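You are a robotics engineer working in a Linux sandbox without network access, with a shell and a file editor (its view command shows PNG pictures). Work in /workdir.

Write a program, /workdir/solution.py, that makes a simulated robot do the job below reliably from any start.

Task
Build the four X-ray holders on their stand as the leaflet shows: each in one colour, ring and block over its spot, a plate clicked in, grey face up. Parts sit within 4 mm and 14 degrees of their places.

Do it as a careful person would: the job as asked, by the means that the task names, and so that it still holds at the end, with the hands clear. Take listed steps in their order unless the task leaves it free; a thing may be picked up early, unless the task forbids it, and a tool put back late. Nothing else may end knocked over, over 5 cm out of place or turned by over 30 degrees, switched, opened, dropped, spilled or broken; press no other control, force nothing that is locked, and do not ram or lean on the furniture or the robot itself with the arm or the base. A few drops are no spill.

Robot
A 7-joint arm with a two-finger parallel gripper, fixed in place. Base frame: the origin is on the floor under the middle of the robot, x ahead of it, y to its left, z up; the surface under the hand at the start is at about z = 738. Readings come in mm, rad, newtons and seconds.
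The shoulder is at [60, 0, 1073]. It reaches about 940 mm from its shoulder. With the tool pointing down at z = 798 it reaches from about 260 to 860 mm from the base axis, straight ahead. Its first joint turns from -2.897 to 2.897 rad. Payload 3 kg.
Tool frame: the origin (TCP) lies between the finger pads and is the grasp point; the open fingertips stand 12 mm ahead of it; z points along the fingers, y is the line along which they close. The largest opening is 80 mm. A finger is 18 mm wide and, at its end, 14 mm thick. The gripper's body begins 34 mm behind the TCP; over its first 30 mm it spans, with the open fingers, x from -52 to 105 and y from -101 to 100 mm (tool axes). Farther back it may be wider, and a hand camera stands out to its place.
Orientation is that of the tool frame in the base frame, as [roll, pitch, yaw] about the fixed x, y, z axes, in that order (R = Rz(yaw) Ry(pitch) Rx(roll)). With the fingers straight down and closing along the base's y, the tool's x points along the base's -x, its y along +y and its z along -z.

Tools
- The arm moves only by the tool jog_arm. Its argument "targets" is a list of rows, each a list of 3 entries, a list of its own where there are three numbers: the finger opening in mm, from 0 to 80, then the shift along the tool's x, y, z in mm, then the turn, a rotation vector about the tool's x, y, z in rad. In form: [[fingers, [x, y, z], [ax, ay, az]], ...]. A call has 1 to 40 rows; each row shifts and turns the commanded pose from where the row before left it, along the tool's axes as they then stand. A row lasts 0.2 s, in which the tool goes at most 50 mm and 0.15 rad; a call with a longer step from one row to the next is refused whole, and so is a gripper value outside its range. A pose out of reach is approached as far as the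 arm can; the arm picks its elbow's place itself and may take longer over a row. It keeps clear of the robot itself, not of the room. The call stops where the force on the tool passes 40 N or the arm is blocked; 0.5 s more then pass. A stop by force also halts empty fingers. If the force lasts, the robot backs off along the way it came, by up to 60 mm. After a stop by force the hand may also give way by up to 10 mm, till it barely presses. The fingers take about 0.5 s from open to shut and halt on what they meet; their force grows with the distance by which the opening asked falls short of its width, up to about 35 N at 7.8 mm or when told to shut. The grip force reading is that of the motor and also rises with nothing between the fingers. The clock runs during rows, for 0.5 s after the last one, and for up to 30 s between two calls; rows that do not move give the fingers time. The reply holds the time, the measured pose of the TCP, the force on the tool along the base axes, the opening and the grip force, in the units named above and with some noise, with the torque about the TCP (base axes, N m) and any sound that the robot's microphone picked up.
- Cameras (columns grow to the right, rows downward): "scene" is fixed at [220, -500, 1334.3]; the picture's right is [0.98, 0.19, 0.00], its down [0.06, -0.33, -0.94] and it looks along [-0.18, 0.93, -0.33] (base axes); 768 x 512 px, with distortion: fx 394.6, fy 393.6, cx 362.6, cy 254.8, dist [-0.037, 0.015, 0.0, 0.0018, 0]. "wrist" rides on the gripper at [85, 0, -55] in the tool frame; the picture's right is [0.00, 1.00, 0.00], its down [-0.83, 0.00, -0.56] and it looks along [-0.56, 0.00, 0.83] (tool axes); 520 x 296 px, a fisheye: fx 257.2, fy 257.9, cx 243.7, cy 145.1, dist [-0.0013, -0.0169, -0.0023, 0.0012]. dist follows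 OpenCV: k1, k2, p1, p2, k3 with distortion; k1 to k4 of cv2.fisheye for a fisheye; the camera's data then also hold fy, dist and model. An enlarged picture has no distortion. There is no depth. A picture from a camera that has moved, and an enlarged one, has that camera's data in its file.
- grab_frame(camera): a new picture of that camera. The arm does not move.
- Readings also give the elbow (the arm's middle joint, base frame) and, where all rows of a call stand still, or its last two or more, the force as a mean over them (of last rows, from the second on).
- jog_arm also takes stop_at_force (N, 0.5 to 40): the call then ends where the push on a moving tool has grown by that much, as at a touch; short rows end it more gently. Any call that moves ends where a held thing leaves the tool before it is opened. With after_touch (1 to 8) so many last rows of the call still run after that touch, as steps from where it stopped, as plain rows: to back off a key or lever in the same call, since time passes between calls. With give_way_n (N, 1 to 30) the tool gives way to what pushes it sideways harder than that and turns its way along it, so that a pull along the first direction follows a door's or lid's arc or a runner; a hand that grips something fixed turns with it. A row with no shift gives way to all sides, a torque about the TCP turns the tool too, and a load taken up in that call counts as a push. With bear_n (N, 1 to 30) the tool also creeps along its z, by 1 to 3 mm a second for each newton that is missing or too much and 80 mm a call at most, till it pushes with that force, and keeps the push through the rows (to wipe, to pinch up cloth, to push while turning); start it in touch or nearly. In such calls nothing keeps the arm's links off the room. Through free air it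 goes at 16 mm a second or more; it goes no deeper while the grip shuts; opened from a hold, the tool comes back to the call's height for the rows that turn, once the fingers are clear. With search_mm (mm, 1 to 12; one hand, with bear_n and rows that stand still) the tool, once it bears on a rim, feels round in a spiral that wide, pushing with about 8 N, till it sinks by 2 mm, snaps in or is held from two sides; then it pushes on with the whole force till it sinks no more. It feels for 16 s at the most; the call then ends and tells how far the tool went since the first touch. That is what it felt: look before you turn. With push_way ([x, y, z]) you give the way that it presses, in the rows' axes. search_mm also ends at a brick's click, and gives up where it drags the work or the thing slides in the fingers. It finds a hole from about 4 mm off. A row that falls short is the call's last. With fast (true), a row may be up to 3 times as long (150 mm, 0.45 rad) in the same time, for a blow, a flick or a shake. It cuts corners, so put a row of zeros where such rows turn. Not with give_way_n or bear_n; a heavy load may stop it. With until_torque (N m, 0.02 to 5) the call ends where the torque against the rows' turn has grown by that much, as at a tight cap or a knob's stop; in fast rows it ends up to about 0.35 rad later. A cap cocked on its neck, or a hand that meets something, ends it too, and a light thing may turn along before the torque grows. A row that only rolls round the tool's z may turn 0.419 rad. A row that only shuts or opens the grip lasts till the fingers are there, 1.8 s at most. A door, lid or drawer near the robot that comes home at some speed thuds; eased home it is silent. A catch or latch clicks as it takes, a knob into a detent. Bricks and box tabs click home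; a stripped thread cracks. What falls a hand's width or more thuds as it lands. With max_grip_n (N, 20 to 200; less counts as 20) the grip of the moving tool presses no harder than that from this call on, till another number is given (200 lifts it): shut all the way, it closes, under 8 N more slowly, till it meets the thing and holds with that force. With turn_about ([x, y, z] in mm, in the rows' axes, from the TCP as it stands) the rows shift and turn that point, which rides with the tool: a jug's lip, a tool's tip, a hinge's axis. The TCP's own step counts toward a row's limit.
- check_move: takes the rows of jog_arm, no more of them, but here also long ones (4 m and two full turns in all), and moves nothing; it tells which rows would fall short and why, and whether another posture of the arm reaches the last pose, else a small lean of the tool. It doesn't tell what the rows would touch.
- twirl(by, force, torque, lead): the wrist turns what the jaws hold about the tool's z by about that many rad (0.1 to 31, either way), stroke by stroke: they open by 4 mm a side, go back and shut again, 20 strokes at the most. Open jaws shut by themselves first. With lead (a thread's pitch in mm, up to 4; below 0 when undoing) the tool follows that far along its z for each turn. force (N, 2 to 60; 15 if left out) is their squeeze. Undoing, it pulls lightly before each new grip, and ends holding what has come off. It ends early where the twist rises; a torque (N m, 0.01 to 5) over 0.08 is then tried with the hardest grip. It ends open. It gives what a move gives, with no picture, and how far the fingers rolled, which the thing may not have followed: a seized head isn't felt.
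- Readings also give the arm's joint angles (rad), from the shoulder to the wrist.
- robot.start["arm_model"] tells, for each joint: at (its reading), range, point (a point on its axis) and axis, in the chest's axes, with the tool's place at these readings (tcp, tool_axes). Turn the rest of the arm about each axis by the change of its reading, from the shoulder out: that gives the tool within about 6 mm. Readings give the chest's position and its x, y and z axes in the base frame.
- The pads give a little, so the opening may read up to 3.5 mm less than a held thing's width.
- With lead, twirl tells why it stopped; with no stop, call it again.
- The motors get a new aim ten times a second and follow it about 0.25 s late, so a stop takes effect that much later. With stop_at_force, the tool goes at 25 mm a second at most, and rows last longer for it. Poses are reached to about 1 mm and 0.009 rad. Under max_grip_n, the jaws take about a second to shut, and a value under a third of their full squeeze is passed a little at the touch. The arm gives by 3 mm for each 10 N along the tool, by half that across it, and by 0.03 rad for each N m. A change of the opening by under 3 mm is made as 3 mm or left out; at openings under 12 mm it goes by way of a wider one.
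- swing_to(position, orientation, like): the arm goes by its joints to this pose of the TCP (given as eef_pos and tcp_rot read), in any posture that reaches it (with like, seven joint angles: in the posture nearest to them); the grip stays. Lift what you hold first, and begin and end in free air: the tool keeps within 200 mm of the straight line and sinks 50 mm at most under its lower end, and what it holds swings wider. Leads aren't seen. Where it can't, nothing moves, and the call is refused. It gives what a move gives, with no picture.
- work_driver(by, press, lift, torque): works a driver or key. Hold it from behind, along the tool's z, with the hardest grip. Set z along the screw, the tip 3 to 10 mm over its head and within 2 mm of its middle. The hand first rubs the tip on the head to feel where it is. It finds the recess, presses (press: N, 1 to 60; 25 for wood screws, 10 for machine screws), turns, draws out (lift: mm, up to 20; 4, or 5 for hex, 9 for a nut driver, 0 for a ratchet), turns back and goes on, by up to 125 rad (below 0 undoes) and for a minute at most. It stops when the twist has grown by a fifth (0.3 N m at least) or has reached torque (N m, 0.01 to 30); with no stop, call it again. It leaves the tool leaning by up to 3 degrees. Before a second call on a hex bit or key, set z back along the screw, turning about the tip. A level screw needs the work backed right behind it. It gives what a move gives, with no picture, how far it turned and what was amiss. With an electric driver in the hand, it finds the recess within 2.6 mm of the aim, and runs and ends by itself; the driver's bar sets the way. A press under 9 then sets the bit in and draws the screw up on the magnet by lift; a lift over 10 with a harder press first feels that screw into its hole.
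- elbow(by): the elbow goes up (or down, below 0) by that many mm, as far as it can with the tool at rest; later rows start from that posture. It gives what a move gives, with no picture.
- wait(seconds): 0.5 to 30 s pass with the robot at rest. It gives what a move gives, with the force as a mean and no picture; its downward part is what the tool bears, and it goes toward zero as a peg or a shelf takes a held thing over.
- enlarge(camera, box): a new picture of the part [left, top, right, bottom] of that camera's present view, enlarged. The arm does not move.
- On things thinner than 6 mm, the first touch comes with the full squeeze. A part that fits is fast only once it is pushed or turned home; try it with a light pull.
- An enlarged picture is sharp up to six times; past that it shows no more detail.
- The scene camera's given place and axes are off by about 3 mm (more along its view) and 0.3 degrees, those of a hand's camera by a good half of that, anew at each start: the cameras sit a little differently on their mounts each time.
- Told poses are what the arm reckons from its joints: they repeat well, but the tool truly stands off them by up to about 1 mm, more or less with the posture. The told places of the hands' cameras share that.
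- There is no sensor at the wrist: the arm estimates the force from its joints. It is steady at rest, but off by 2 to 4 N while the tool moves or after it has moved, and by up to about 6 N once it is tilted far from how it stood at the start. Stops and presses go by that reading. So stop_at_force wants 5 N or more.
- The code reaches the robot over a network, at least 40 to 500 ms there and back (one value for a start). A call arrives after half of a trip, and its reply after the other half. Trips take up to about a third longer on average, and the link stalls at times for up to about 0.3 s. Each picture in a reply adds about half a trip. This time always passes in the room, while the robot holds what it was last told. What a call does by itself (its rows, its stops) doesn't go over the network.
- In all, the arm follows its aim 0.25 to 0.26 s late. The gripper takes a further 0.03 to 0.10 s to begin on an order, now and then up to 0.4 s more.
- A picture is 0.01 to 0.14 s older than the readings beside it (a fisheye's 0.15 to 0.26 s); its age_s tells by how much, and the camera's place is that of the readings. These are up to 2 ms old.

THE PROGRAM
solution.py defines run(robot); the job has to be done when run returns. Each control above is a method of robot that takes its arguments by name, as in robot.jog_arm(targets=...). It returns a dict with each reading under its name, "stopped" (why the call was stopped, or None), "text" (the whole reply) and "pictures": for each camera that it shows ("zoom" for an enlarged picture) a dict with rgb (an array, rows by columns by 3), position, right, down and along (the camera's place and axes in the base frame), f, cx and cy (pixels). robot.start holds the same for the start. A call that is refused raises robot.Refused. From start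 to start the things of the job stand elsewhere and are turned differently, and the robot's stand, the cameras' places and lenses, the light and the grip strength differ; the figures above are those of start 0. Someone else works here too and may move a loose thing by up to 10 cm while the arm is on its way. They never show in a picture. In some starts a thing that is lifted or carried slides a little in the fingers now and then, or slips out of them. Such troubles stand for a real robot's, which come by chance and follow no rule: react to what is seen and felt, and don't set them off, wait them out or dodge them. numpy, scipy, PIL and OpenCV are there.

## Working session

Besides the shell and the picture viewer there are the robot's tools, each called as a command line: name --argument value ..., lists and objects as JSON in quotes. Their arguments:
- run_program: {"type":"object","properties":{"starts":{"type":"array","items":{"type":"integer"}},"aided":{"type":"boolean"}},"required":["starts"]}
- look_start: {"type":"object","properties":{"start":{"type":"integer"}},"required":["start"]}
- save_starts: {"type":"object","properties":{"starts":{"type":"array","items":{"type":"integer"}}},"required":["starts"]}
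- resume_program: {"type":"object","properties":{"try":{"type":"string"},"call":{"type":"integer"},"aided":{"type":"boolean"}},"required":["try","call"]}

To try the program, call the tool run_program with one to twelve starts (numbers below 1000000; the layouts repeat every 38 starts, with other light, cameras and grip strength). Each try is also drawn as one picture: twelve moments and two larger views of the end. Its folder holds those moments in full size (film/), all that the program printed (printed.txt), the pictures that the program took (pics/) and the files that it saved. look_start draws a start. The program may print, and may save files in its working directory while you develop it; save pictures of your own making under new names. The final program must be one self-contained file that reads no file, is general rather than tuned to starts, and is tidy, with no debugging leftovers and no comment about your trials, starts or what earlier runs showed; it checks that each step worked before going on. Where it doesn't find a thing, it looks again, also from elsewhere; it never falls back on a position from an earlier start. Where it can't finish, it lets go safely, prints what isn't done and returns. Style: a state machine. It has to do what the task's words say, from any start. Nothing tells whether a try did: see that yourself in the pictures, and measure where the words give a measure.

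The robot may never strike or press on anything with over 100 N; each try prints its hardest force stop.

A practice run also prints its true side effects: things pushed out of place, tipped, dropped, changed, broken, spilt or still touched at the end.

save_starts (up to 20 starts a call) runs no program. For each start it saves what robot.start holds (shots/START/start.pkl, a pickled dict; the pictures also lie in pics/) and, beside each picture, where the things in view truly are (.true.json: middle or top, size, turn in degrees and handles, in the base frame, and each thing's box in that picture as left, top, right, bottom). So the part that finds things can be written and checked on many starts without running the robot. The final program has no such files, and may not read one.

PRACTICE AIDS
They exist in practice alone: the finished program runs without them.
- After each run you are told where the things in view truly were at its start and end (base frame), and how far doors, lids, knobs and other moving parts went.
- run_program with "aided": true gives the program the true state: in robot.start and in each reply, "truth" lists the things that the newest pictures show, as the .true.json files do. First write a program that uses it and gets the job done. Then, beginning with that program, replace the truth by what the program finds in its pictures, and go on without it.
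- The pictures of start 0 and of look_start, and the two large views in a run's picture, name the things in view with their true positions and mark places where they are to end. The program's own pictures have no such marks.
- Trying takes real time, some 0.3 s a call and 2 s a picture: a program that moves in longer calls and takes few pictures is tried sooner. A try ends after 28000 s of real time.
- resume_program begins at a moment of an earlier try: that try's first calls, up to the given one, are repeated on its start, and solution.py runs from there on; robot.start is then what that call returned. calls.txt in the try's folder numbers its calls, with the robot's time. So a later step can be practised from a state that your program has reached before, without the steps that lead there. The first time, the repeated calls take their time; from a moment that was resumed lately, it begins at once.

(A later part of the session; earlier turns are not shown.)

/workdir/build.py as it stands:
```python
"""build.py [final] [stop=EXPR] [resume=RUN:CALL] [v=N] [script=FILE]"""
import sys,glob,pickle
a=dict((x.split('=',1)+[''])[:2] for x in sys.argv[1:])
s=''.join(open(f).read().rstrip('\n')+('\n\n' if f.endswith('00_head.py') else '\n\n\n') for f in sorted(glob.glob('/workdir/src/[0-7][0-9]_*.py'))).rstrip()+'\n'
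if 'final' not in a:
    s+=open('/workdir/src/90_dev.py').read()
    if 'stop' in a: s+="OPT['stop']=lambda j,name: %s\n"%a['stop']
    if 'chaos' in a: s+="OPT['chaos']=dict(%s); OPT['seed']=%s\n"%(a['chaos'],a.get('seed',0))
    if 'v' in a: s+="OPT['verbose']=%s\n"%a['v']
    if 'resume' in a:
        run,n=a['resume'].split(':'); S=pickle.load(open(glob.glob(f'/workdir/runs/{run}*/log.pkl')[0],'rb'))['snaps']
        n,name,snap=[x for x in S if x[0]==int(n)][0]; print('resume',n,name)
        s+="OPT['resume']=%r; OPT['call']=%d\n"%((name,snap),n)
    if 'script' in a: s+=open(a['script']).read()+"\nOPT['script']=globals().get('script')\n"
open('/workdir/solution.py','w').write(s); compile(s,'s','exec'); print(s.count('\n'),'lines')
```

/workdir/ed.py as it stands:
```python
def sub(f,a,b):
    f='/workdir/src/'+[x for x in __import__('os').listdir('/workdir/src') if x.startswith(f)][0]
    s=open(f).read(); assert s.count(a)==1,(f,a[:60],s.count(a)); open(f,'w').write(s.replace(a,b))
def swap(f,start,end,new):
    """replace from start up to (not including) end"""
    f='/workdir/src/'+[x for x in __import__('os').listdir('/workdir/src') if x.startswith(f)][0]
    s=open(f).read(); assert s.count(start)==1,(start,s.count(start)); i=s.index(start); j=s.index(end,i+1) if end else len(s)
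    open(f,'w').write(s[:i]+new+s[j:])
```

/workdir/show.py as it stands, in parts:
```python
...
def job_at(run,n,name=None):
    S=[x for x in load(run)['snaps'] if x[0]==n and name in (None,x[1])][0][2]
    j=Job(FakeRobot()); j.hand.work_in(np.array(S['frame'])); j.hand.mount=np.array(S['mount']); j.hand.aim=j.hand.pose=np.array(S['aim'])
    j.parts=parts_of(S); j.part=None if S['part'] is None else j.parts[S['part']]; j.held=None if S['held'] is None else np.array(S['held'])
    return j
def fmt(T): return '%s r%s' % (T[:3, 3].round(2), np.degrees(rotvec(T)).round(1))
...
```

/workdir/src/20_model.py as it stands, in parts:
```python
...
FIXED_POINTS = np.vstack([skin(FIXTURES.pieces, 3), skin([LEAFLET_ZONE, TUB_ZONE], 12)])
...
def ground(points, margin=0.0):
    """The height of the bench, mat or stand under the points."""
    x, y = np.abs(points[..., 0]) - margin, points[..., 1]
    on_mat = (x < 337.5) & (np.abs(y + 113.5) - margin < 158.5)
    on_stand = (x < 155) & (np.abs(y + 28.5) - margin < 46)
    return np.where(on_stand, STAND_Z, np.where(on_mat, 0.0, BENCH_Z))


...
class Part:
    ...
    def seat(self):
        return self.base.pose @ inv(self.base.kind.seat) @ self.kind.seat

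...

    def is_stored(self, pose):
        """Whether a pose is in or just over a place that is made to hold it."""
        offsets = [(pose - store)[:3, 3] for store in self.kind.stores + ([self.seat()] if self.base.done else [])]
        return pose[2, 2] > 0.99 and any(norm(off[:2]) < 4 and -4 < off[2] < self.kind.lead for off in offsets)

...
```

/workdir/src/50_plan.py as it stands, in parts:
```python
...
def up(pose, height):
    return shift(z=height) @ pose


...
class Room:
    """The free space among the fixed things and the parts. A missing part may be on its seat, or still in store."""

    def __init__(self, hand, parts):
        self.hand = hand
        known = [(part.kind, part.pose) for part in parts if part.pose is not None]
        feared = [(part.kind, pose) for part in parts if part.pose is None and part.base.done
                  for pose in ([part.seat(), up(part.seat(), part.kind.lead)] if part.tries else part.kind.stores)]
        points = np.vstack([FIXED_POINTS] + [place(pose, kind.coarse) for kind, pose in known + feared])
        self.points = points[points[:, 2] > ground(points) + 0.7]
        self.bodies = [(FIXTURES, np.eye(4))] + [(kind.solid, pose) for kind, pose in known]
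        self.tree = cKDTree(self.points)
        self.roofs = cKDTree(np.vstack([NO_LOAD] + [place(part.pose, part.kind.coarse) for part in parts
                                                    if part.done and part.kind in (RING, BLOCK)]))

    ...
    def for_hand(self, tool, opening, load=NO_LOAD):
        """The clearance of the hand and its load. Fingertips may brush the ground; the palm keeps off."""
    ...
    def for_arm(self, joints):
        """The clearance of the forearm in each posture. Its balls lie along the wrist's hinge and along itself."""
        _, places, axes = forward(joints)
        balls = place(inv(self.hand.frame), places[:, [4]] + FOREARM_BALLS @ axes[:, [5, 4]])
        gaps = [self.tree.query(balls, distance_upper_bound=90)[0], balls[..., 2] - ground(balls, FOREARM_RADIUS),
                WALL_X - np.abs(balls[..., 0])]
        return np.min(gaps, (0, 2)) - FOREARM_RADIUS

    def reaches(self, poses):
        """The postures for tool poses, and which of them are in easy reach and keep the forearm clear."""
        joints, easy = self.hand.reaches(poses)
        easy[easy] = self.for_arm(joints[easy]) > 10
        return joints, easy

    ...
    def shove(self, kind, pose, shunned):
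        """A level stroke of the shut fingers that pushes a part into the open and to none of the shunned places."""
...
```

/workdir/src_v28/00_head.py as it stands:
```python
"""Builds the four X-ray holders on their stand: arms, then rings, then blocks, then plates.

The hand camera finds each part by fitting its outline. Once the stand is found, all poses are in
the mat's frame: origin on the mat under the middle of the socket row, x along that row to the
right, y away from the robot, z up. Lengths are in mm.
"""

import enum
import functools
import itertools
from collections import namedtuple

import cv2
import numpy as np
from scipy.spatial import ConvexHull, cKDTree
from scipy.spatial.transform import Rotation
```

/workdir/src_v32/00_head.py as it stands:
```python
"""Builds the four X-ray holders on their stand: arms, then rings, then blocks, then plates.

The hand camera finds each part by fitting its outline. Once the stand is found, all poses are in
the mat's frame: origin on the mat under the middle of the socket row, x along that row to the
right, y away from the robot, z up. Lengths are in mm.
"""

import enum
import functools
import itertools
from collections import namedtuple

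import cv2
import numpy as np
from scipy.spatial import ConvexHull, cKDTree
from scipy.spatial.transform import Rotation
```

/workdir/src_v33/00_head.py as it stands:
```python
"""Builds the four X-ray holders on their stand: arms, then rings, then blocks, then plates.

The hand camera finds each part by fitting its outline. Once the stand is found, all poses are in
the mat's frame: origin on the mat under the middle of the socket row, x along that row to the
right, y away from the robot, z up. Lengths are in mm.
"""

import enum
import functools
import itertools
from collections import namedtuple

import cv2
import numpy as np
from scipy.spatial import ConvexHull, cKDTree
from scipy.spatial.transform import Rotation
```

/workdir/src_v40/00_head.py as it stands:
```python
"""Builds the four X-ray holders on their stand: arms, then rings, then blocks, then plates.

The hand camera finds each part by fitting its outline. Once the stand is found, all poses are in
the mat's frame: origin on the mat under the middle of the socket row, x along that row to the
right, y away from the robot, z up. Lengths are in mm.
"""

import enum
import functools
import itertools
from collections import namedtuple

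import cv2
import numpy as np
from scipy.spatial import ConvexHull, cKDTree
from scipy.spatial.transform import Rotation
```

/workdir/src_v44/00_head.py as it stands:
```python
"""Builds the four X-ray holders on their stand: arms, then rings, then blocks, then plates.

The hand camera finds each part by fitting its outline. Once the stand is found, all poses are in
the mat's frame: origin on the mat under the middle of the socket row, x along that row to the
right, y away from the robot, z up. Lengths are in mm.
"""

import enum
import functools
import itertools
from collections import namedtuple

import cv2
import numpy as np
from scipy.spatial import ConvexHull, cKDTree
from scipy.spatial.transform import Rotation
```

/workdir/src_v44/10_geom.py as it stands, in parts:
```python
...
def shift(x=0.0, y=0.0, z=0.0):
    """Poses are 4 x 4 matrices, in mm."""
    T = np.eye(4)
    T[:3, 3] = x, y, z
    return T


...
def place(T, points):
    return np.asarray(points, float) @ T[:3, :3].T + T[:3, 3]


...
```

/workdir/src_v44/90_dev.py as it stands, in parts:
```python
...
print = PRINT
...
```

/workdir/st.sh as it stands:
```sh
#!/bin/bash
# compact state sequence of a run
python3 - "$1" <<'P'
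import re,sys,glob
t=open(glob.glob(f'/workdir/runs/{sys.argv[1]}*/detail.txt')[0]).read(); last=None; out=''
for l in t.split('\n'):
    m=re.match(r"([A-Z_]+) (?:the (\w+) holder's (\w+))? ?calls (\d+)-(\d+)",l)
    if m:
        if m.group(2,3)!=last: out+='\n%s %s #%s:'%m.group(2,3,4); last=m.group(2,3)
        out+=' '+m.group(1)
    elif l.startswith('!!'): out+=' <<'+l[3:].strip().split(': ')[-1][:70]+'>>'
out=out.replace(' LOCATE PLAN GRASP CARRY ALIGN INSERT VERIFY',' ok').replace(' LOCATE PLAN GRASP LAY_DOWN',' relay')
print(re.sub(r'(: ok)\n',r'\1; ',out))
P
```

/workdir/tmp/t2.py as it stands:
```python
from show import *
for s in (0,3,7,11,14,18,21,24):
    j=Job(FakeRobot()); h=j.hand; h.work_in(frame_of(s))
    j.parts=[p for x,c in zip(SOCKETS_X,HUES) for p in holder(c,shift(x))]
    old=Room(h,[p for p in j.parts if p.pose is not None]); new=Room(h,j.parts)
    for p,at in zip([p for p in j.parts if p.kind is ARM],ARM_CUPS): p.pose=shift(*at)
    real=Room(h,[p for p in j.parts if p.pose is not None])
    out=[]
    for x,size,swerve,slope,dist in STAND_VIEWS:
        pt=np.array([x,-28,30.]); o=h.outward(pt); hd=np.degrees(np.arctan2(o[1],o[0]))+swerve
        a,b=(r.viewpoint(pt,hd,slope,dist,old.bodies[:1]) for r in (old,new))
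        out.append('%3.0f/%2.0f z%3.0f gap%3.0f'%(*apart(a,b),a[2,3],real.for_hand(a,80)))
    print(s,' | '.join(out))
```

resume_program --try "047_start136" --call 158 --aided true

```text
start 136: the program ran to its end; ended at 364 s after 64 calls; force stops 0; side effects: none; picture: runs/049_start136/film.png
truly, at the start (base frame, mm): teal collared arm middle [524.0, 385.0, 811.0], turned -55.0 degrees; teal aiming ring middle [774.0, 226.0, 757.0], turned 96.0 degrees; teal holder block middle [757.0, 79.0, 754.0], turned 93.0 degrees; orange collared arm middle [462.0, 342.0, 811.0], turned -55.0 degrees; orange aiming ring middle [473.0, 655.0, 757.0], turned -55.0 degrees; orange holder block middle [882.0, 186.0, 749.0], turned -150.0 degrees; purple collared arm middle [486.0, 438.0, 811.0], turned -55.0 degrees; purple aiming ring middle [580.0, 86.0, 757.0], turned -170.0 degrees; purple holder block middle [357.0, 468.0, 754.0], turned -13.0 degrees; green collared arm middle [425.0, 395.0, 811.0], turned -55.0 degrees; green aiming ring middle [526.0, 580.0, 757.0], turned -55.0 degrees; green holder block middle [337.0, 585.0, 750.0], turned -145.0 degrees; sleeved plate middle [576.0, 311.0, 759.0], turned -55.0 degrees; sleeved plate middle [510.0, 265.0, 759.0], turned -55.0 degrees; sleeved plate middle [619.0, 250.0, 759.0], turned -55.0 degrees; sleeved plate middle [553.0, 204.0, 759.0], turned -55.0 degrees
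truly, at the end (base frame, mm): teal collared arm middle [524.0, 385.0, 811.0], turned -55.0 degrees; teal aiming ring middle [774.0, 226.0, 757.0], turned 96.0 degrees; teal holder block middle [757.0, 79.0, 754.0], turned 93.0 degrees; orange collared arm middle [639.0, 452.0, 825.0], turned -55.0 degrees; orange aiming ring middle [473.0, 655.0, 757.0], turned -55.0 degrees; orange holder block middle [882.0, 186.0, 749.0], turned -150.0 degrees; purple collared arm middle [486.0, 438.0, 811.0], turned -55.0 degrees; purple aiming ring middle [580.0, 86.0, 757.0], turned -170.0 degrees; purple holder block middle [357.0, 468.0, 754.0], turned -13.0 degrees; green collared arm middle [728.0, 325.0, 825.0], turned -145.0 degrees; green aiming ring middle [526.0, 580.0, 757.0], turned -55.0 degrees; green holder block middle [337.0, 585.0, 750.0], turned -145.0 degrees; sleeved plate middle [576.0, 311.0, 759.0], turned -55.0 degrees; sleeved plate middle [510.0, 265.0, 759.0], turned -55.0 degrees; sleeved plate middle [619.0, 250.0, 759.0], turned -55.0 degrees; sleeved plate middle [553.0, 204.0, 759.0], turned -55.0 degrees
STOPPED by dev
```

```bash
cd /workdir && export OMP_NUM_THREADS=1 OPENBLAS_NUM_THREADS=1 && cat > tmp/e.py <<'E'
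from ed import *
swap('50','        feared = [(part.kind, pose)','        points = np.vstack([FIXED_POINTS]','''        feared = [(part.kind, pose) for part in parts if part.pose is None and part.base.done for pose in part.haunts()]
''')
sub('50','''"""The free space among the fixed things and the parts. A missing part may be on its seat, or still in store."""''','''"""The free space among the fixed things, the known parts and the places where missing ones may be."""''')
sub('20','''    def is_stored(self, pose):
''','''    def haunts(self):
        """Where it may stand unseen: in store on the mat, or, once it has been handled, in or over its seat."""
        if self.tries:
            return [self.seat(), shift(z=self.kind.lead) @ self.seat()]
        return [store for store in self.kind.stores if ground(store[:3, 3]) == 0]

    def is_stored(self, pose):
''')
E
./py tmp/e.py; ./py tmp/t2.py | cut -c1-170; awk 'length>120' src/[0-7]*.py; ./st.sh 049; grep -n "chaos" -r runs/*/printed.txt -il | head -20
```

```text
0   0/ 0 z287 gap 90 |   0/ 0 z135 gap 33 |   0/ 0 z135 gap 39 |   0/ 0 z162 gap 90 |   0/ 0 z162 gap 90 |   0/ 0 z135 gap 39 |   0/ 0 z135 gap 90
3   0/ 0 z287 gap 90 |   0/ 0 z135 gap 34 |   0/ 0 z135 gap 36 |   0/ 0 z162 gap 90 |   0/ 0 z162 gap 90 |   0/ 0 z135 gap 38 |   0/ 0 z135 gap 90
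7   0/ 0 z287 gap 90 |   0/ 0 z135 gap 30 |   0/ 0 z135 gap 40 |   0/ 0 z162 gap 90 |   0/ 0 z162 gap 90 |   0/ 0 z135 gap 41 |   0/ 0 z135 gap 90
11   0/ 0 z287 gap 90 |   0/ 0 z135 gap 34 |   0/ 0 z135 gap 35 |   0/ 0 z162 gap 90 |   0/ 0 z162 gap 90 |   0/ 0 z135 gap 39 |   0/ 0 z135 gap 90
14   0/ 0 z287 gap 90 |   0/ 0 z135 gap 26 |   0/ 0 z135 gap 44 |   0/ 0 z162 gap 90 |   0/ 0 z162 gap 90 |   0/ 0 z135 gap 44 |   0/ 0 z135 gap 90
18   0/ 0 z287 gap 90 |   0/ 0 z135 gap 25 |   0/ 0 z135 gap 45 |   0/ 0 z162 gap 90 |   0/ 0 z162 gap 90 |   0/ 0 z135 gap 44 |   0/ 0 z135 gap 90
21   0/ 0 z287 gap 90 |   0/ 0 z135 gap 25 |   0/ 0 z135 gap 44 |   0/ 0 z162 gap 90 |   0/ 0 z162 gap 90 |   0/ 0 z135 gap 45 |   0/ 0 z135 gap 90
24   0/ 0 z287 gap 90 |   0/ 0 z135 gap 41 |   0/ 0 z135 gap 26 |   0/ 0 z162 gap 90 |   0/ 0 z162 gap 90 |   0/ 0 z135 gap 31 |   0/ 0 z135 gap 90

green arm #159: LOCATE SURVEY SEARCH ok <<STOPPED by dev>>
runs/024_start4/printed.txt
runs/024_start5/printed.txt
runs/026_start10/printed.txt
runs/026_start11/printed.txt
runs/026_start12/printed.txt
runs/029_start52/printed.txt
runs/029_start54/printed.txt
runs/029_start57/printed.txt
```

```bash
cd /workdir && grep -c CHAOS runs/029_*/printed.txt; tail -qn1 runs/029_*/printed.txt; cp -r src src_v50; python3 build.py chaos=arm=0.18,ring=0.15,block=0.15,plate=0.18 seed=11
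```

```text
runs/029_start52/printed.txt:7
runs/029_start54/printed.txt:3
runs/029_start57/printed.txt:8
All four holders are built.
Not done: the teal holder's block; the teal holder's plate
All four holders are built.
1956 lines
```

run_program --starts '[152,153,154,155,156,157]' --aided true

```text
start 152: the program ran to its end; ended at 1770 s after 1030 calls; force stops 0; side effects: none; picture: runs/050_start152/film.png
truly, at the start (base frame, mm): teal collared arm middle [525.0, 470.0, 820.0], turned -45.0 degrees; teal aiming ring middle [789.0, 370.0, 766.0], turned -45.0 degrees; teal holder block middle [669.0, 149.0, 759.0], turned -69.0 degrees; orange collared arm middle [473.0, 417.0, 820.0], turned -45.0 degrees; orange aiming ring middle [461.0, 748.0, 766.0], turned -38.0 degrees; orange holder block middle [689.0, 277.0, 764.0], turned 27.0 degrees; purple collared arm middle [479.0, 516.0, 820.0], turned -45.0 degrees; purple aiming ring middle [884.0, 251.0, 763.0], turned -177.0 degrees; purple holder block middle [347.0, 537.0, 764.0], turned -41.0 degrees; green collared arm middle [427.0, 463.0, 820.0], turned -45.0 degrees; green aiming ring middle [438.0, 629.0, 766.0], turned 81.0 degrees; green holder block middle [300.0, 607.0, 764.0], turned -87.0 degrees; sleeved plate middle [589.0, 407.0, 768.0], turned -45.0 degrees; sleeved plate middle [533.0, 350.0, 768.0], turned -45.0 degrees; sleeved plate middle [643.0, 354.0, 768.0], turned -45.0 degrees; sleeved plate middle [586.0, 297.0, 768.0], turned -45.0 degrees
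truly, at the end (base frame, mm): teal aiming ring middle [552.0, 587.0, 833.0], turned -39.0 degrees; teal holder block middle [552.0, 591.0, 892.0], turned -45.0 degrees; orange collared arm middle [627.0, 557.0, 834.0], turned -45.0 degrees; orange aiming ring middle [605.0, 535.0, 832.0], turned -45.0 degrees; orange holder block middle [607.0, 537.0, 892.0], turned -45.0 degrees; purple collared arm middle [682.0, 502.0, 834.0], turned -45.0 degrees; purple aiming ring middle [660.0, 480.0, 832.0], turned -45.0 degrees; purple holder block middle [662.0, 482.0, 892.0], turned -45.0 degrees; green collared arm middle [737.0, 447.0, 834.0], turned -45.0 degrees; green aiming ring middle [716.0, 425.0, 832.0], turned -45.0 degrees; green holder block middle [717.0, 427.0, 892.0], turned -45.0 degrees; sleeved plate middle [655.0, 475.0, 908.0], turned -45.0 degrees; sleeved plate middle [525.0, 519.0, 759.0], turned 173.0 degrees; sleeved plate middle [711.0, 420.0, 908.0], turned -45.0 degrees; sleeved plate middle [600.0, 530.0, 908.0], turned -45.0 degrees; holder stand middle [635.0, 510.0, 782.0], turned -45.0 degrees
  CHAOS #133 drops the green holder's arm at [-115. -210.  124.], w 3.2
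GRASP, the green holder's arm: a move was cut short ()
  CHAOS #519 drops the purple holder's block at [-102.  -22.  199.], w 0.0
CARRY, the purple holder's block: a swing was cut short ()
  CHAOS #552 drops the green holder's block at [-147.  -53.  212.], w 0.0
CARRY, the green holder's block: a swing was cut short ()
  CHAOS #722 drops the green holder's block at [-200. -204.   44.], w 20.8
GRASP, the green holder's block: a move was cut short ()
  CHAOS #822 drops the teal holder's plate at [  40. -213.   34.], w 0.0
GRASP, the teal holder's plate: a move was cut short ()
  CHAOS #849 drops the teal holder's plate at [-47. -87. 187.], w 0.0
CARRY, the teal holder's plate: a swing was cut short ()
SHOVE, the teal holder's plate: there is no room to grip it or to push it free
SHOVE, the teal holder's plate: there is no room to grip it or to push it free
SHOVE, the teal holder's plate: there is no room to grip it or to push it free
SHOVE, the teal holder's plate: there is no room to grip it or to push it free
SHOVE, the teal holder's plate: there is no room to grip it or to push it free
Not done: the teal holder's plate

start 153: the program ran to its end; ended at 1437 s after 993 calls; force stops 0; side effects: none; picture: runs/050_start153/film.png
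truly, at the start (base frame, mm): teal collared arm middle [571.0, 393.0, 822.0], turned -57.0 degrees; teal aiming ring middle [806.0, 238.0, 768.0], turned -57.0 degrees; teal holder block middle [760.0, 127.0, 765.0], turned 9.0 degrees; orange collared arm middle [508.0, 353.0, 822.0], turned -57.0 degrees; orange aiming ring middle [512.0, 643.0, 768.0], turned -46.0 degrees; orange holder block middle [533.0, 178.0, 765.0], turned 178.0 degrees; purple collared arm middle [536.0, 448.0, 822.0], turned -57.0 degrees; purple aiming ring middle [902.0, 97.0, 758.0], turned 180.0 degrees; purple holder block middle [488.0, 506.0, 765.0], turned -99.0 degrees; green collared arm middle [472.0, 408.0, 822.0], turned -57.0 degrees; green aiming ring middle [582.0, 588.0, 768.0], turned -57.0 degrees; green holder block middle [430.0, 589.0, 765.0], turned -179.0 degrees; sleeved plate middle [619.0, 317.0, 770.0], turned -57.0 degrees; sleeved plate middle [552.0, 274.0, 770.0], turned -57.0 degrees; sleeved plate middle [660.0, 254.0, 770.0], turned -57.0 degrees; sleeved plate middle [592.0, 211.0, 770.0], turned -57.0 degrees
truly, at the end (base frame, mm): teal collared arm middle [646.0, 521.0, 836.0], turned -57.0 degrees; teal aiming ring middle [621.0, 504.0, 834.0], turned -57.0 degrees; teal holder block middle [623.0, 505.0, 894.0], turned -57.0 degrees; orange collared arm middle [688.0, 456.0, 836.0], turned -57.0 degrees; orange aiming ring middle [662.0, 439.0, 834.0], turned -57.0 degrees; orange holder block middle [664.0, 442.0, 894.0], turned -57.0 degrees; purple collared arm middle [730.0, 390.0, 836.0], turned -57.0 degrees; purple aiming ring middle [705.0, 373.0, 834.0], turned -57.0 degrees; purple holder block middle [707.0, 374.0, 894.0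], turned -57.0 degrees; green collared arm middle [772.0, 324.0, 836.0], turned -57.0 degrees; green aiming ring middle [747.0, 308.0, 834.0], turned -57.0 degrees; green holder block middle [748.0, 309.0, 894.0], turned -57.0 degrees; sleeved plate middle [699.0, 369.0, 910.0], turned -57.0 degrees; sleeved plate middle [615.0, 500.0, 910.0], turned -57.0 degrees; sleeved plate middle [740.0, 304.0, 910.0], turned -57.0 degrees; sleeved plate middle [656.0, 437.0, 910.0], turned -57.0 degrees
  CHAOS #232 drops the orange holder's ring at [-298.  -19.   49.], w 0.0
GRASP, the orange holder's ring: a move was cut short ()
  CHAOS #435 drops the purple holder's ring at [ 39.   0. 166.], w 0.0
ALIGN, the purple holder's ring: a move was cut short ()
CARRY, the purple holder's block: a move was cut short (stopped in row 4: the held thing left the tool; the commanded pose is now the measured one)
  CHAOS #689 drops the purple holder's block at [-230.  -58.   27.], w 28.8
GRASP, the purple holder's block: a move was cut short ()
GRASP, the purple holder's block: a move was cut short (stopped in row 4: the held thing left the tool; the commanded pose is now the measured one)
GRASP, the purple holder's block: a move was cut short (stopped in row 4: the held thing left the tool; the commanded pose is now the measured one)
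All four holders are built.

start 154: the program ran to its end; ended at 2055 s after 1209 calls; force stops 0; side effects: none; picture: runs/050_start154/film.png
truly, at the start (base frame, mm): teal collared arm middle [370.0, 449.0, 807.0], turned -37.0 degrees; teal aiming ring middle [645.0, 386.0, 753.0], turned -37.0 degrees; teal holder block middle [695.0, 207.0, 750.0], turned 177.0 degrees; orange collared arm middle [325.0, 389.0, 807.0], turned -37.0 degrees; orange aiming ring middle [250.0, 704.0, 753.0], turned 147.0 degrees; orange holder block middle [556.0, 326.0, 751.0], turned 168.0 degrees; purple collared arm middle [318.0, 488.0, 807.0], turned -37.0 degrees; purple aiming ring middle [736.0, 306.0, 753.0], turned -125.0 degrees; purple holder block middle [238.0, 531.0, 769.0], turned -37.0 degrees; green collared arm middle [273.0, 427.0, 807.0], turned -37.0 degrees; green aiming ring middle [312.0, 635.0, 753.0], turned -37.0 degrees; green holder block middle [211.0, 427.0, 751.0], turned 11.0 degrees; sleeved plate middle [442.0, 395.0, 755.0], turned -37.0 degrees; sleeved plate middle [395.0, 331.0, 755.0], turned -37.0 degrees; sleeved plate middle [502.0, 350.0, 755.0], turned -37.0 degrees; sleeved plate middle [455.0, 286.0, 755.0], turned -37.0 degrees
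truly, at the end (base frame, mm): teal collared arm middle [396.0, 595.0, 821.0], turned 143.0 degrees; teal aiming ring middle [378.0, 570.0, 819.0], turned -37.0 degrees; teal holder block middle [380.0, 572.0, 879.0], turned -37.0 degrees; orange collared arm middle [458.0, 549.0, 821.0], turned 143.0 degrees; orange aiming ring middle [440.0, 524.0, 819.0], turned -37.0 degrees; orange holder block middle [441.0, 526.0, 879.0], turned -37.0 degrees; purple collared arm middle [521.0, 502.0, 821.0], turned -37.0 degrees; purple aiming ring middle [502.0, 478.0, 819.0], turned -37.0 degrees; purple holder block middle [504.0, 480.0, 879.0], turned -37.0 degrees; green collared arm middle [583.0, 455.0, 821.0], turned -37.0 degrees; green aiming ring middle [565.0, 431.0, 819.0], turned -37.0 degrees; green holder block middle [566.0, 433.0, 879.0], turned -37.0 degrees; sleeved plate middle [498.0, 472.0, 895.0], turned -37.0 degrees; sleeved plate middle [374.0, 564.0, 895.0], turned -37.0 degrees; sleeved plate middle [561.0, 425.0, 895.0], turned -37.0 degrees; sleeved plate middle [435.0, 519.0, 895.0], turned -37.0 degrees
  CHAOS #103 drops the orange holder's arm at [ -48. -134.  281.], w 0.0
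CARRY, the orange holder's arm: a swing was cut short ()
  CHAOS #141 drops the green holder's arm at [117.  -1. 187.], w 0.0
CARRY, the green holder's arm: a move was cut short ()
  CHAOS #233 drops the teal holder's arm at [-76. -72. 186.], w 0.0
CARRY, the teal holder's arm: a swing was cut short ()
  CHAOS #542 drops the green holder's ring at [-281. -200.  150.], w 0.0
CARRY, the green holder's ring: a move was cut short ()
  CHAOS #607 drops the teal holder's ring at [208.  23.  88.], w 0.0
CARRY, the teal holder's ring: a move was cut short ()
  CHAOS #679 drops the orange holder's ring at [-163.    5.  206.], w 0.0
CARRY, the orange holder's ring: a swing was cut short ()
  CHAOS #910 drops the teal holder's block at [-117.    3.  171.], w 20.9
ALIGN, the teal holder's block: a move was cut short ()
  CHAOS #1101 drops the green holder's plate at [ 115. -133.  116.], w 0.0
CARRY, the green holder's plate: a move was cut short ()
All four holders are built.

start 155: the program ran to its end; ended at 3270 s after 1774 calls; force stops 1, the hardest at 62 N; side effects: none; picture: runs/050_start155/film.png
truly, at the start (base frame, mm): teal collared arm middle [390.0, 490.0, 813.0], turned -32.0 degrees; teal aiming ring middle [669.0, 449.0, 759.0], turned -32.0 degrees; teal holder block middle [722.0, 291.0, 756.0], turned -7.0 degrees; orange collared arm middle [350.0, 427.0, 813.0], turned -32.0 degrees; orange aiming ring middle [239.0, 720.0, 759.0], turned -32.0 degrees; orange holder block middle [559.0, 277.0, 756.0], turned -31.0 degrees; purple collared arm middle [335.0, 525.0, 813.0], turned -32.0 degrees; purple aiming ring middle [838.0, 392.0, 749.0], turned -177.0 degrees; purple holder block middle [252.0, 562.0, 774.0], turned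 -32.0 degrees; green collared arm middle [295.0, 461.0, 813.0], turned -32.0 degrees; green aiming ring middle [317.0, 671.0, 759.0], turned -32.0 degrees; green holder block middle [139.0, 593.0, 756.0], turned -166.0 degrees; sleeved plate middle [466.0, 442.0, 761.0], turned -32.0 degrees; sleeved plate middle [423.0, 375.0, 761.0], turned -32.0 degrees; sleeved plate middle [529.0, 402.0, 761.0], turned -32.0 degrees; sleeved plate middle [487.0, 335.0, 761.0], turned -32.0 degrees
truly, at the end (base frame, mm): teal collared arm middle [404.0, 639.0, 827.0], turned -32.0 degrees; teal aiming ring middle [388.0, 613.0, 825.0], turned -32.0 degrees; teal holder block middle [388.0, 615.0, 885.0], turned -32.0 degrees; orange collared arm middle [470.0, 597.0, 827.0], turned -32.0 degrees; orange aiming ring middle [453.0, 571.0, 825.0], turned -32.0 degrees; orange holder block middle [454.0, 574.0, 885.0], turned -33.0 degrees; purple collared arm middle [536.0, 555.0, 827.0], turned -32.0 degrees; purple aiming ring middle [520.0, 529.0, 825.0], turned -32.0 degrees; purple holder block middle [424.0, 486.0, 783.0], turned -38.0 degrees; green collared arm middle [602.0, 514.0, 827.0], turned -32.0 degrees; green aiming ring middle [585.0, 488.0, 825.0], turned -32.0 degrees; green holder block middle [586.0, 490.0, 885.0], turned -32.0 degrees; sleeved plate middle [449.0, 566.0, 900.0], turned -33.0 degrees; sleeved plate middle [383.0, 607.0, 900.0], turned 148.0 degrees; sleeved plate middle [434.0, 498.0, 792.0], turned -38.0 degrees; sleeved plate middle [463.0, 355.0, 752.0], turned -17.0 degrees
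  CHAOS #168 drops the purple holder's arm at [-65. -75. 185.], w 0.0
CARRY, the purple holder's arm: a swing was cut short ()
  CHAOS #534 drops the green holder's block at [-161.  -79.  196.], w 0.0
CARRY, the green holder's block: a swing was cut short ()
  CHAOS #567 drops the purple holder's block at [  1.  -9. 211.], w 0.0
CARRY, the purple holder's block: a swing was cut short ()
SHOVE, the purple holder's block: a move was cut short (stopped in row 4: the force on the tool passed its limit at 62 N (the readings are from after the stop); the commanded pose is now the measured one)
  CHAOS #902 drops the orange holder's plate at [  67. -136.  185.], w 0.0
CARRY, the orange holder's plate: a swing was cut short ()
GRASP, the purple holder's plate: it has moved
GRASP, the purple holder's plate: it has moved
  CHAOS #984 drops the teal holder's plate at [  -3. -143.  185.], w 0.0
CARRY, the teal holder's plate: a swing was cut short ()
CARRY, the green holder's plate: a move was cut short (stopped in row 4: the held thing left the tool; the commanded pose is now the measured one)
LAY_DOWN, the green holder's plate: it does not lie in the fingers as it should
GRASP, the green holder's plate: it has moved
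GRASP, the green holder's plate: it has moved
GRASP, the green holder's plate: it has moved
  CHAOS #1147 drops the purple holder's plate at [ 85. -89. 182.], w 0.0
CARRY, the purple holder's plate: a swing was cut short ()
SEARCH, the green holder's plate: it is nowhere to be seen
GRASP, the purple holder's block: it does not lie in the fingers as it should
GRASP, the purple holder's block: it does not lie in the fingers as it should
GRASP, the purple holder's block: it does not lie in the fingers as it should
GRASP, the green holder's plate: it has moved
GRASP, the green holder's plate: it has moved
GRASP, the green holder's plate: it has moved
Not done: the purple holder's block; the purple holder's plate; the green holder's plate

start 156: the program ran to its end; ended at 1342 s after 948 calls; force stops 0; side effects: none; picture: runs/050_start156/film.png
truly, at the start (base frame, mm): teal collared arm middle [425.0, 543.0, 819.0], turned -39.0 degrees; teal aiming ring middle [697.0, 468.0, 766.0], turned -39.0 degrees; teal holder block middle [740.0, 238.0, 753.0], turned 86.0 degrees; orange collared arm middle [378.0, 485.0, 819.0], turned -39.0 degrees; orange aiming ring middle [304.0, 789.0, 766.0], turned -39.0 degrees; orange holder block middle [545.0, 287.0, 763.0], turned -161.0 degrees; purple collared arm middle [375.0, 584.0, 819.0], turned -39.0 degrees; purple aiming ring middle [779.0, 312.0, 756.0], turned 133.0 degrees; purple holder block middle [205.0, 576.0, 763.0], turned -68.0 degrees; green collared arm middle [327.0, 526.0, 819.0], turned -39.0 degrees; green aiming ring middle [375.0, 729.0, 766.0], turned -54.0 degrees; green holder block middle [270.0, 670.0, 763.0], turned -98.0 degrees; sleeved plate middle [495.0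, 486.0, 767.0], turned -39.0 degrees; sleeved plate middle [444.0, 424.0, 767.0], turned -39.0 degrees; sleeved plate middle [553.0, 438.0, 767.0], turned -39.0 degrees; sleeved plate middle [502.0, 376.0, 767.0], turned -39.0 degrees
truly, at the end (base frame, mm): teal aiming ring middle [438.0, 664.0, 831.0], turned -39.0 degrees; teal holder block middle [440.0, 666.0, 891.0], turned -39.0 degrees; orange collared arm middle [517.0, 639.0, 833.0], turned -39.0 degrees; orange aiming ring middle [498.0, 615.0, 831.0], turned -39.0 degrees; orange holder block middle [500.0, 617.0, 891.0], turned -39.0 degrees; purple collared arm middle [578.0, 589.0, 833.0], turned -39.0 degrees; purple aiming ring middle [559.0, 565.0, 831.0], turned -39.0 degrees; purple holder block middle [561.0, 567.0, 891.0], turned -39.0 degrees; green collared arm middle [639.0, 540.0, 833.0], turned -39.0 degrees; green aiming ring middle [620.0, 516.0, 831.0], turned -39.0 degrees; green holder block middle [621.0, 518.0, 891.0], turned -39.0 degrees; sleeved plate middle [555.0, 559.0, 907.0], turned -39.0 degrees; sleeved plate middle [434.0, 658.0, 908.0], turned -38.0 degrees; sleeved plate middle [615.0, 510.0, 907.0], turned -39.0 degrees; sleeved plate middle [494.0, 610.0, 907.0], turned -39.0 degrees; holder stand middle [530.0, 593.0, 782.0], turned -39.0 degrees
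  CHAOS #135 drops the green holder's arm at [117.  -1. 215.], w 0.0
CARRY, the green holder's arm: a move was cut short ()
  CHAOS #536 drops the green holder's block at [-234. -122.   53.], w 0.0
GRASP, the green holder's block: a move was cut short ()
CARRY, the green holder's block: a move was cut short (stopped in row 4: the held thing left the tool; the commanded pose is now the measured one)
  CHAOS #633 drops the orange holder's plate at [ 101. -185.  183.], w 0.0
CARRY, the orange holder's plate: a swing was cut short ()
  CHAOS #667 drops the teal holder's plate at [-116.  -38.  183.], w 0.0
CARRY, the teal holder's plate: a move was cut short ()
  CHAOS #694 drops the orange holder's plate at [ 28. -91. 182.], w 0.0
CARRY, the orange holder's plate: a swing was cut short ()
  CHAOS #727 drops the green holder's plate at [ 116. -119.  181.], w 0.0
CARRY, the green holder's plate: a swing was cut short ()
All four holders are built.

start 157: the program ran to its end; ended at 1107 s after 716 calls; force stops 0; side effects: none; picture: runs/050_start157/film.png
truly, at the start (base frame, mm): teal collared arm middle [426.0, 466.0, 804.0], turned -39.0 degrees; teal aiming ring middle [642.0, 327.0, 751.0], turned -131.0 degrees; teal holder block middle [825.0, 256.0, 738.0], turned 81.0 degrees; orange collared arm middle [379.0, 407.0, 804.0], turned -39.0 degrees; orange aiming ring middle [303.0, 712.0, 751.0], turned -39.0 degrees; orange holder block middle [554.0, 244.0, 748.0], turned 22.0 degrees; purple collared arm middle [375.0, 507.0, 804.0], turned -39.0 degrees; purple aiming ring middle [770.0, 335.0, 751.0], turned -39.0 degrees; purple holder block middle [274.0, 574.0, 748.0], turned 106.0 degrees; green collared arm middle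 [328.0, 448.0, 804.0], turned -39.0 degrees; green aiming ring middle [374.0, 654.0, 751.0], turned -39.0 degrees; green holder block middle [188.0, 521.0, 748.0], turned 40.0 degrees; sleeved plate middle [496.0, 409.0, 752.0], turned -39.0 degrees; sleeved plate middle [445.0, 347.0, 752.0], turned -39.0 degrees; sleeved plate middle [554.0, 362.0, 752.0], turned -39.0 degrees; sleeved plate middle [504.0, 300.0, 752.0], turned -39.0 degrees
truly, at the end (base frame, mm): teal collared arm middle [456.0, 611.0, 818.0], turned -39.0 degrees; teal aiming ring middle [437.0, 587.0, 817.0], turned -39.0 degrees; teal holder block middle [438.0, 590.0, 877.0], turned -39.0 degrees; orange collared arm middle [517.0, 562.0, 818.0], turned -39.0 degrees; orange aiming ring middle [498.0, 539.0, 817.0], turned -39.0 degrees; orange holder block middle [499.0, 541.0, 877.0], turned -39.0 degrees; purple collared arm middle [578.0, 513.0, 818.0], turned -39.0 degrees; purple aiming ring middle [559.0, 490.0, 817.0], turned -39.0 degrees; purple holder block middle [560.0, 492.0, 877.0], turned -39.0 degrees; green collared arm middle [639.0, 464.0, 818.0], turned -39.0 degrees; green aiming ring middle [620.0, 440.0, 817.0], turned -39.0 degrees; green holder block middle [622.0, 442.0, 877.0], turned -39.0 degrees; sleeved plate middle [554.0, 484.0, 892.0], turned -39.0 degrees; sleeved plate middle [432.0, 583.0, 892.0], turned -39.0 degrees; sleeved plate middle [616.0, 434.0, 892.0], turned -39.0 degrees; sleeved plate middle [492.0, 534.0, 892.0], turned -39.0 degrees
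  CHAOS #207 drops the teal holder's arm at [-116.   -2.  169.], w 0.0
ALIGN, the teal holder's arm: a move was cut short ()
All four holders are built.
```

```bash
cd /workdir && ./st.sh 050_start155 | sed 's/it does not lie in the fingers as it should/nohold/g' | cut -c1-420 | tail -28; grep -n "purple holder's block\|purple block\|TRUTH\|pick cost\|^!!\|^    #" runs/050_start155/detail.txt | awk '/CHAOS #567/{f=1} f' | head -48 | cut -c1-200
```

```text
None None #0: FIND_STAND CALIBRATE SURVEY
green arm #86: ok; orange arm #119: ok; purple arm #152: LOCATE PLAN GRASP <<CHAOS #168 drops the purple holder's arm at [-65. -75. 185.], w 0.0>> CARRY <<a swing was cut short ()>> RECOVER LOCATE SURVEY relay ok
teal arm #254: ok; teal ring #287: relay ok
orange ring #342: ok; green ring #375: relay ok
purple ring #430: relay ok
orange block #485: ok; green block #518: LOCATE PLAN GRASP <<CHAOS #534 drops the green holder's block at [-161.  -79.  196.], w 0.>> CARRY <<a swing was cut short ()>> RECOVER LOCATE SURVEY
purple block #551: LOCATE PLAN GRASP <<CHAOS #567 drops the purple holder's block at [  1.  -9. 211.], w 0.0>> CARRY <<a swing was cut short ()>> RECOVER LOCATE SURVEY SEARCH
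teal block #590: ok; green block #623: ok; purple block #657: LOCATE PLAN SHOVE <<the force on the tool passed its limit at 62 N (the readings are from >> RECOVER LOCATE PLAN SHOVE LOCATE PLAN SHOVE LOCATE PLAN SHOVE LOCATE PLAN SHOVE LOCATE PLAN SHOVE LOCATE PLAN SHOVE LOCATE PLAN SHOVE LOCATE PLAN SHOVE LOCATE PLAN SHOVE LOCATE PLAN SHOVE LOCATE PLAN SHOVE relay ok
orange plate #886: LOCATE PLAN GRASP <<CHAOS #902 drops the orange holder's plate at [  67. -136.  185.], w 0>> CARRY <<a swing was cut short ()>> RECOVER LOCATE SURVEY
purple plate #925: LOCATE PLAN GRASP <<it has moved>> RECOVER LOCATE PLAN GRASP <<it has moved>> RECOVER LOCATE SURVEY
teal plate #968: LOCATE PLAN GRASP <<CHAOS #984 drops the teal holder's plate at [  -3. -143.  185.], w 0.0>> CARRY <<a swing was cut short ()>> RECOVER LOCATE SURVEY relay ok
green plate #1066: LOCATE PLAN GRASP CARRY <<the held thing left the tool; the commanded pose is now the measured o>> RECOVER LAY_DOWN <<nohold>> RECOVER LOCATE SURVEY LOCATE PLAN GRASP <<it has moved>> RECOVER LOCATE PLAN GRASP <<it has moved>> RECOVER LOCATE PLAN GRASP <<it has moved>> RECOVER
purple plate #1131: LOCATE PLAN GRASP <<CHAOS #1147 drops the purple holder's plate at [ 85. -89. 182.], w 0.0>> CARRY <<a swing was cut short ()>> RECOVER LOCATE SURVEY relay
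orange plate #1192: LOCATE PLAN SHOVE LOCATE PLAN SHOVE LOCATE PLAN SHOVE LOCATE PLAN SHOVE
purple plate #1244: ok; purple block #1287: LOCATE SURVEY
green plate #1326: SEARCH <<it is nowhere to be seen>> RECOVER
purple block #1406: LOCATE PLAN GRASP <<nohold>> RECOVER LOCATE PLAN GRASP <<nohold>> RECOVER LOCATE PLAN GRASP <<nohold>> RECOVER
green plate #1450: LOCATE SURVEY
orange plate #1472: LOCATE PLAN GRASP CARRY ALIGN INSERT ALIGN INSERT ALIGN INSERT ALIGN INSERT ALIGN INSERT ALIGN INSERT LAY_DOWN ok
green plate #1648: LOCATE SURVEY LOCATE PLAN SHOVE LOCATE PLAN GRASP <<it has moved>> RECOVER LOCATE PLAN GRASP <<it has moved>> RECOVER LOCATE SURVEY LOCATE PLAN GRASP <<it has moved>> RECOVER
green block #1748: INSPECT PARK <<the purple holder's block; the purple holder's plate; the green holder>>
352:!!   CHAOS #567 drops the purple holder's block at [  1.  -9. 211.], w 0.0
353:CARRY the purple holder's block calls 564-567 t913 cpu 0.4
354:!! CARRY, the purple holder's block: a swing was cut short ()
355:RECOVER the purple holder's block calls 567-569 t916 cpu 0.0
356:LOCATE the purple holder's block calls 569-569 t916 cpu 0.0
357:    TRUTH [  2.1 -36.6  59.8] tilt 4 mine None
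358:SURVEY the purple holder's block calls 569-578 t928 cpu 3.5
362:    fit purple block pics [130, 131, 132] x5 share 0.50 n212 [ 3.05  6.25 23.92] r[ 4.5 -1.8 -0.4]
363:    fit purple block pics [132] x16 share 0.66 n183 [ 2.97 34.24 15.58] r[25.9 -0.8 -0.1]
364:    TRUTH [  2.1 -36.6  59.8] tilt 4 mine None
365:SEARCH the purple holder's block calls 578-590 t948 cpu 1.7
366:    fit purple block pics [133, 134] x2 share 0.86 n399 [ 2.47 -8.15 39.99] r[ 2.3 -1.2 -0.6]
367:    fit purple block pics [133] x8 share 0.78 n202 [ -0.84 -14.82  48.89] r[-2.5  0.3 -0.5]
368:    fit purple block pics [136, 135] x1 share 0.92 n464 [ 3.98 -8.24 41.3 ] r[ 2.7 -3.9 -0.7]
369:    TRUTH [  2.1 -36.6  59.8] tilt 4 mine [  2.4 -36.4  58.8]
372:    TRUTH [ 337.4 -124.4    5.8] tilt 29 mine [ 337.1 -124.2    6.3]
374:    pick cost 4.3 opening 36 tilt 35 pad [ 0.   0.6 24.5] dir [ 0.    0.1  -0.99] tumble False skew [0. 0. 0.]
384:    TRUTH [-117.8  -28.2  159.8] tilt 0 mine [-118.3  -28.6  159.5]
385:    #614 jog_arm t985.0 at [-117.9   -0.9  144.1] F[-0.4  0.8  4.5] w22.1  
386:    #615 jog_arm t986.5 at [-117.9   -0.7  142.9] F[-1.   0.5  2.2] w31.9  
387:    #616 jog_arm t987.6 at [-117.9   -1.2  173.2] F[ 0.3 -0.5 -1. ] w31.9  
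393:    TRUTH [-117.8  -28.2  134.8] tilt 2 mine [-118.   -28.5  134.4]
396:    TRUTH [-201.2  -53.4    5.8] tilt 29 mine [-201.5  -53.5    6.1]
398:    pick cost 8.0 opening 36 tilt 23 pad [ 0.   1.4 24.5] dir [ 0.   -0.1  -0.99] tumble False skew [0. 0. 0.]
408:    TRUTH [117.7 -28.8 159.8] tilt 0 mine [116.6 -28.6 159. ]
409:    #648 jog_arm t1036.0 at [116.9   0.8 144.2] F[-1.1  1.3  2.8] w22.1  
410:    #649 jog_arm t1037.5 at [116.9   0.8 144.2] F[-1.1  1.2  3.2] w31.9  
411:    #650 jog_arm t1038.6 at [116.7   0.6 174.1] F[0.1 0.4 0.7] w31.9  
417:    TRUTH [117.7 -28.8 134.8] tilt 2 mine [116.7 -28.8 134.5]
418:LOCATE the purple holder's block calls 657-663 t1058 cpu 7.8
419:    fit purple block pics [152, 151] x12 share 0.86 n304 [ 2.55 -8.49 41.29] r[ 2.4 -1.5 -0.5]
420:    fit purple block pics [152] x24 share 0.82 n190 [ 2.97 -6.43 40.97] r[ 4.6 -2.  -0.3]
421:    fit purple block pics [151] x16 share 0.59 n134 [ 22.82 -66.96  13.83] r[ -5.6   2.4 179. ]
422:    TRUTH [  2.1 -36.6  58.8] tilt 4 mine [  1.8 -36.5  59. ]
423:PLAN the purple holder's block calls 663-663 t1058 cpu 2.8
424:    #666 jog_arm t1093.9 at [-36.3 -90.7 145.8] F[-1.4 -0.8 -0. ] w80.1 stopped in row 4: the force on the tool passed its limit at 62 N (the readings are from after the stop); the commanded pose 
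425:SHOVE the purple holder's block calls 663-666 t1094 cpu 33.9
426:!! SHOVE, the purple holder's block: a move was cut short (stopped in row 4: the force on the tool passed its limit at 62 N (the readings are from after the stop); the commanded pose is now the me
427:RECOVER the purple holder's block calls 666-668 t1096 cpu 0.0
428:LOCATE the purple holder's block calls 668-674 t1105 cpu 0.3
429:    fit purple block pics [154, 153] x1 share 0.95 n410 [ 2.31 -8.98 41.18] r[ 2.  -0.9  1.2]
430:    TRUTH [  3.4 -36.9  59.8] tilt 3 mine [  2.6 -36.9  59.1]
431:PLAN the purple holder's block calls 674-674 t1105 cpu 1.8
432:SHOVE the purple holder's block calls 674-681 t1150 cpu 34.7
433:LOCATE the purple holder's block calls 681-694 t1169 cpu 1.9
434:    fit purple block pics [156, 155] x3 share 0.91 n379 [ 18.89 -28.05  26.02] r[ -4.3 -90.9  26.3]
435:    fit purple block pics [156] x8 share 0.63 n155 [ 20.03 -35.    41.77] r[  7.8 -91.1  16.3]
436:    fit purple block pics [158, 157] x1 share 0.92 n371 [ 18.94 -28.04  25.57] r[ -4.4 -91.1  26.4]
```

```bash
cd /workdir && export OMP_NUM_THREADS=1 OPENBLAS_NUM_THREADS=1 && sed -n '664,668p' runs/050_start155/calls.txt | cut -c1-400; cat > tmp/t1.py <<'E'
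from show import *
j=job_at('050_start155',663,'SHOVE'); h=j.hand; h.width=80; part=j.part
part.shoved_from.append(place(part.pose, part.kind.weight_at))
st=j.room(part).shove(part.kind,part.pose,part.shoved_from)
print(fmt(st.first),st.first[:3,:3].round(2),fmt(st.last),st.opening,st.way_in)
room=j.room(part)
for z in range(0,200,10):
    T=up(st.first,z); q,e=h.reaches(T)
    print(z,T[:3,3].round(),round(room.for_hand(T,st.opening),1),room.for_arm(q).round(),e,q.round(2))
pickle.dump(tuple(st),open('tmp/st.pkl','wb'))
E
./py tmp/t1.py
```

```text
664 1089.7 s jog_arm
665 1092.5 s swing_to
666 1093.9 s jog_arm
667 1095.2 s jog_arm
668 1096.3 s jog_arm
[-43.46 -92.3   83.67] r[ -58.4 -123.3  -24.8] [[-0.44  0.77 -0.46]
 [ 0.54  0.63  0.56]
 [ 0.72  0.   -0.69]] [ -43.46 -162.3    83.67] r[ -58.4 -123.3  -24.8] 80 [ 0.  0. 25.]
0 [-43. -92.  84.] 4.4 [158.] [ True] [[-0.06  0.95  0.99  2.2   0.2  -0.09  1.76]]
10 [-43. -92.  94.] 11.3 [219.] [ True] [[0.21 0.7  0.8  2.06 1.34 0.15 0.89]]
20 [-43. -92. 104.] 15.7 [230.] [ True] [[0.62 0.52 0.34 2.05 1.56 0.39 0.87]]
30 [-43. -92. 114.] 16.0 [239.] [ True] [[0.66 0.49 0.29 2.06 1.56 0.42 0.9 ]]
40 [-43. -92. 124.] 14.2 [247.] [ True] [[0.69 0.47 0.26 2.07 1.54 0.43 0.93]]
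50 [-43. -92. 134.] 7.0 [256.] [ True] [[0.7  0.44 0.25 2.08 1.53 0.44 0.96]]
60 [-43. -92. 144.] 1.6 [264.] [ True] [[0.71 0.42 0.23 2.09 1.51 0.45 0.99]]
70 [-43. -92. 154.] 1.2 [273.] [ True] [[0.73 0.39 0.22 2.1  1.49 0.46 1.02]]
80 [-43. -92. 164.] 7.5 [281.] [ True] [[0.74 0.37 0.21 2.11 1.47 0.46 1.05]]
90 [-43. -92. 174.] 13.7 [289.] [ True] [[0.75 0.35 0.2  2.11 1.44 0.47 1.08]]
100 [-43. -92. 184.] 20.7 [298.] [ True] [[0.75 0.33 0.19 2.12 1.42 0.48 1.11]]
110 [-43. -92. 194.] 27.6 [306.] [ True] [[0.76 0.31 0.17 2.13 1.4  0.49 1.14]]
120 [-43. -92. 204.] 90.0 [314.] [ True] [[0.77 0.29 0.16 2.13 1.38 0.49 1.17]]
130 [-43. -92. 214.] 90.0 [322.] [ True] [[0.78 0.27 0.15 2.13 1.35 0.5  1.2 ]]
140 [-43. -92. 224.] 90.0 [331.] [ True] [[0.79 0.25 0.14 2.14 1.33 0.51 1.23]]
150 [-43. -92. 234.] 90.0 [339.] [ True] [[0.8  0.23 0.13 2.14 1.31 0.52 1.26]]
160 [-43. -92. 244.] 90.0 [347.] [ True] [[0.8  0.21 0.12 2.14 1.28 0.53 1.29]]
170 [-43. -92. 254.] 90.0 [355.] [ True] [[0.81 0.19 0.11 2.14 1.26 0.54 1.32]]
180 [-43. -92. 264.] 90.0 [363.] [ True] [[0.82 0.17 0.1  2.14 1.24 0.55 1.35]]
190 [-43. -92. 274.] 90.0 [372.] [ True] [[0.83 0.15 0.09 2.14 1.21 0.56 1.38]]
```

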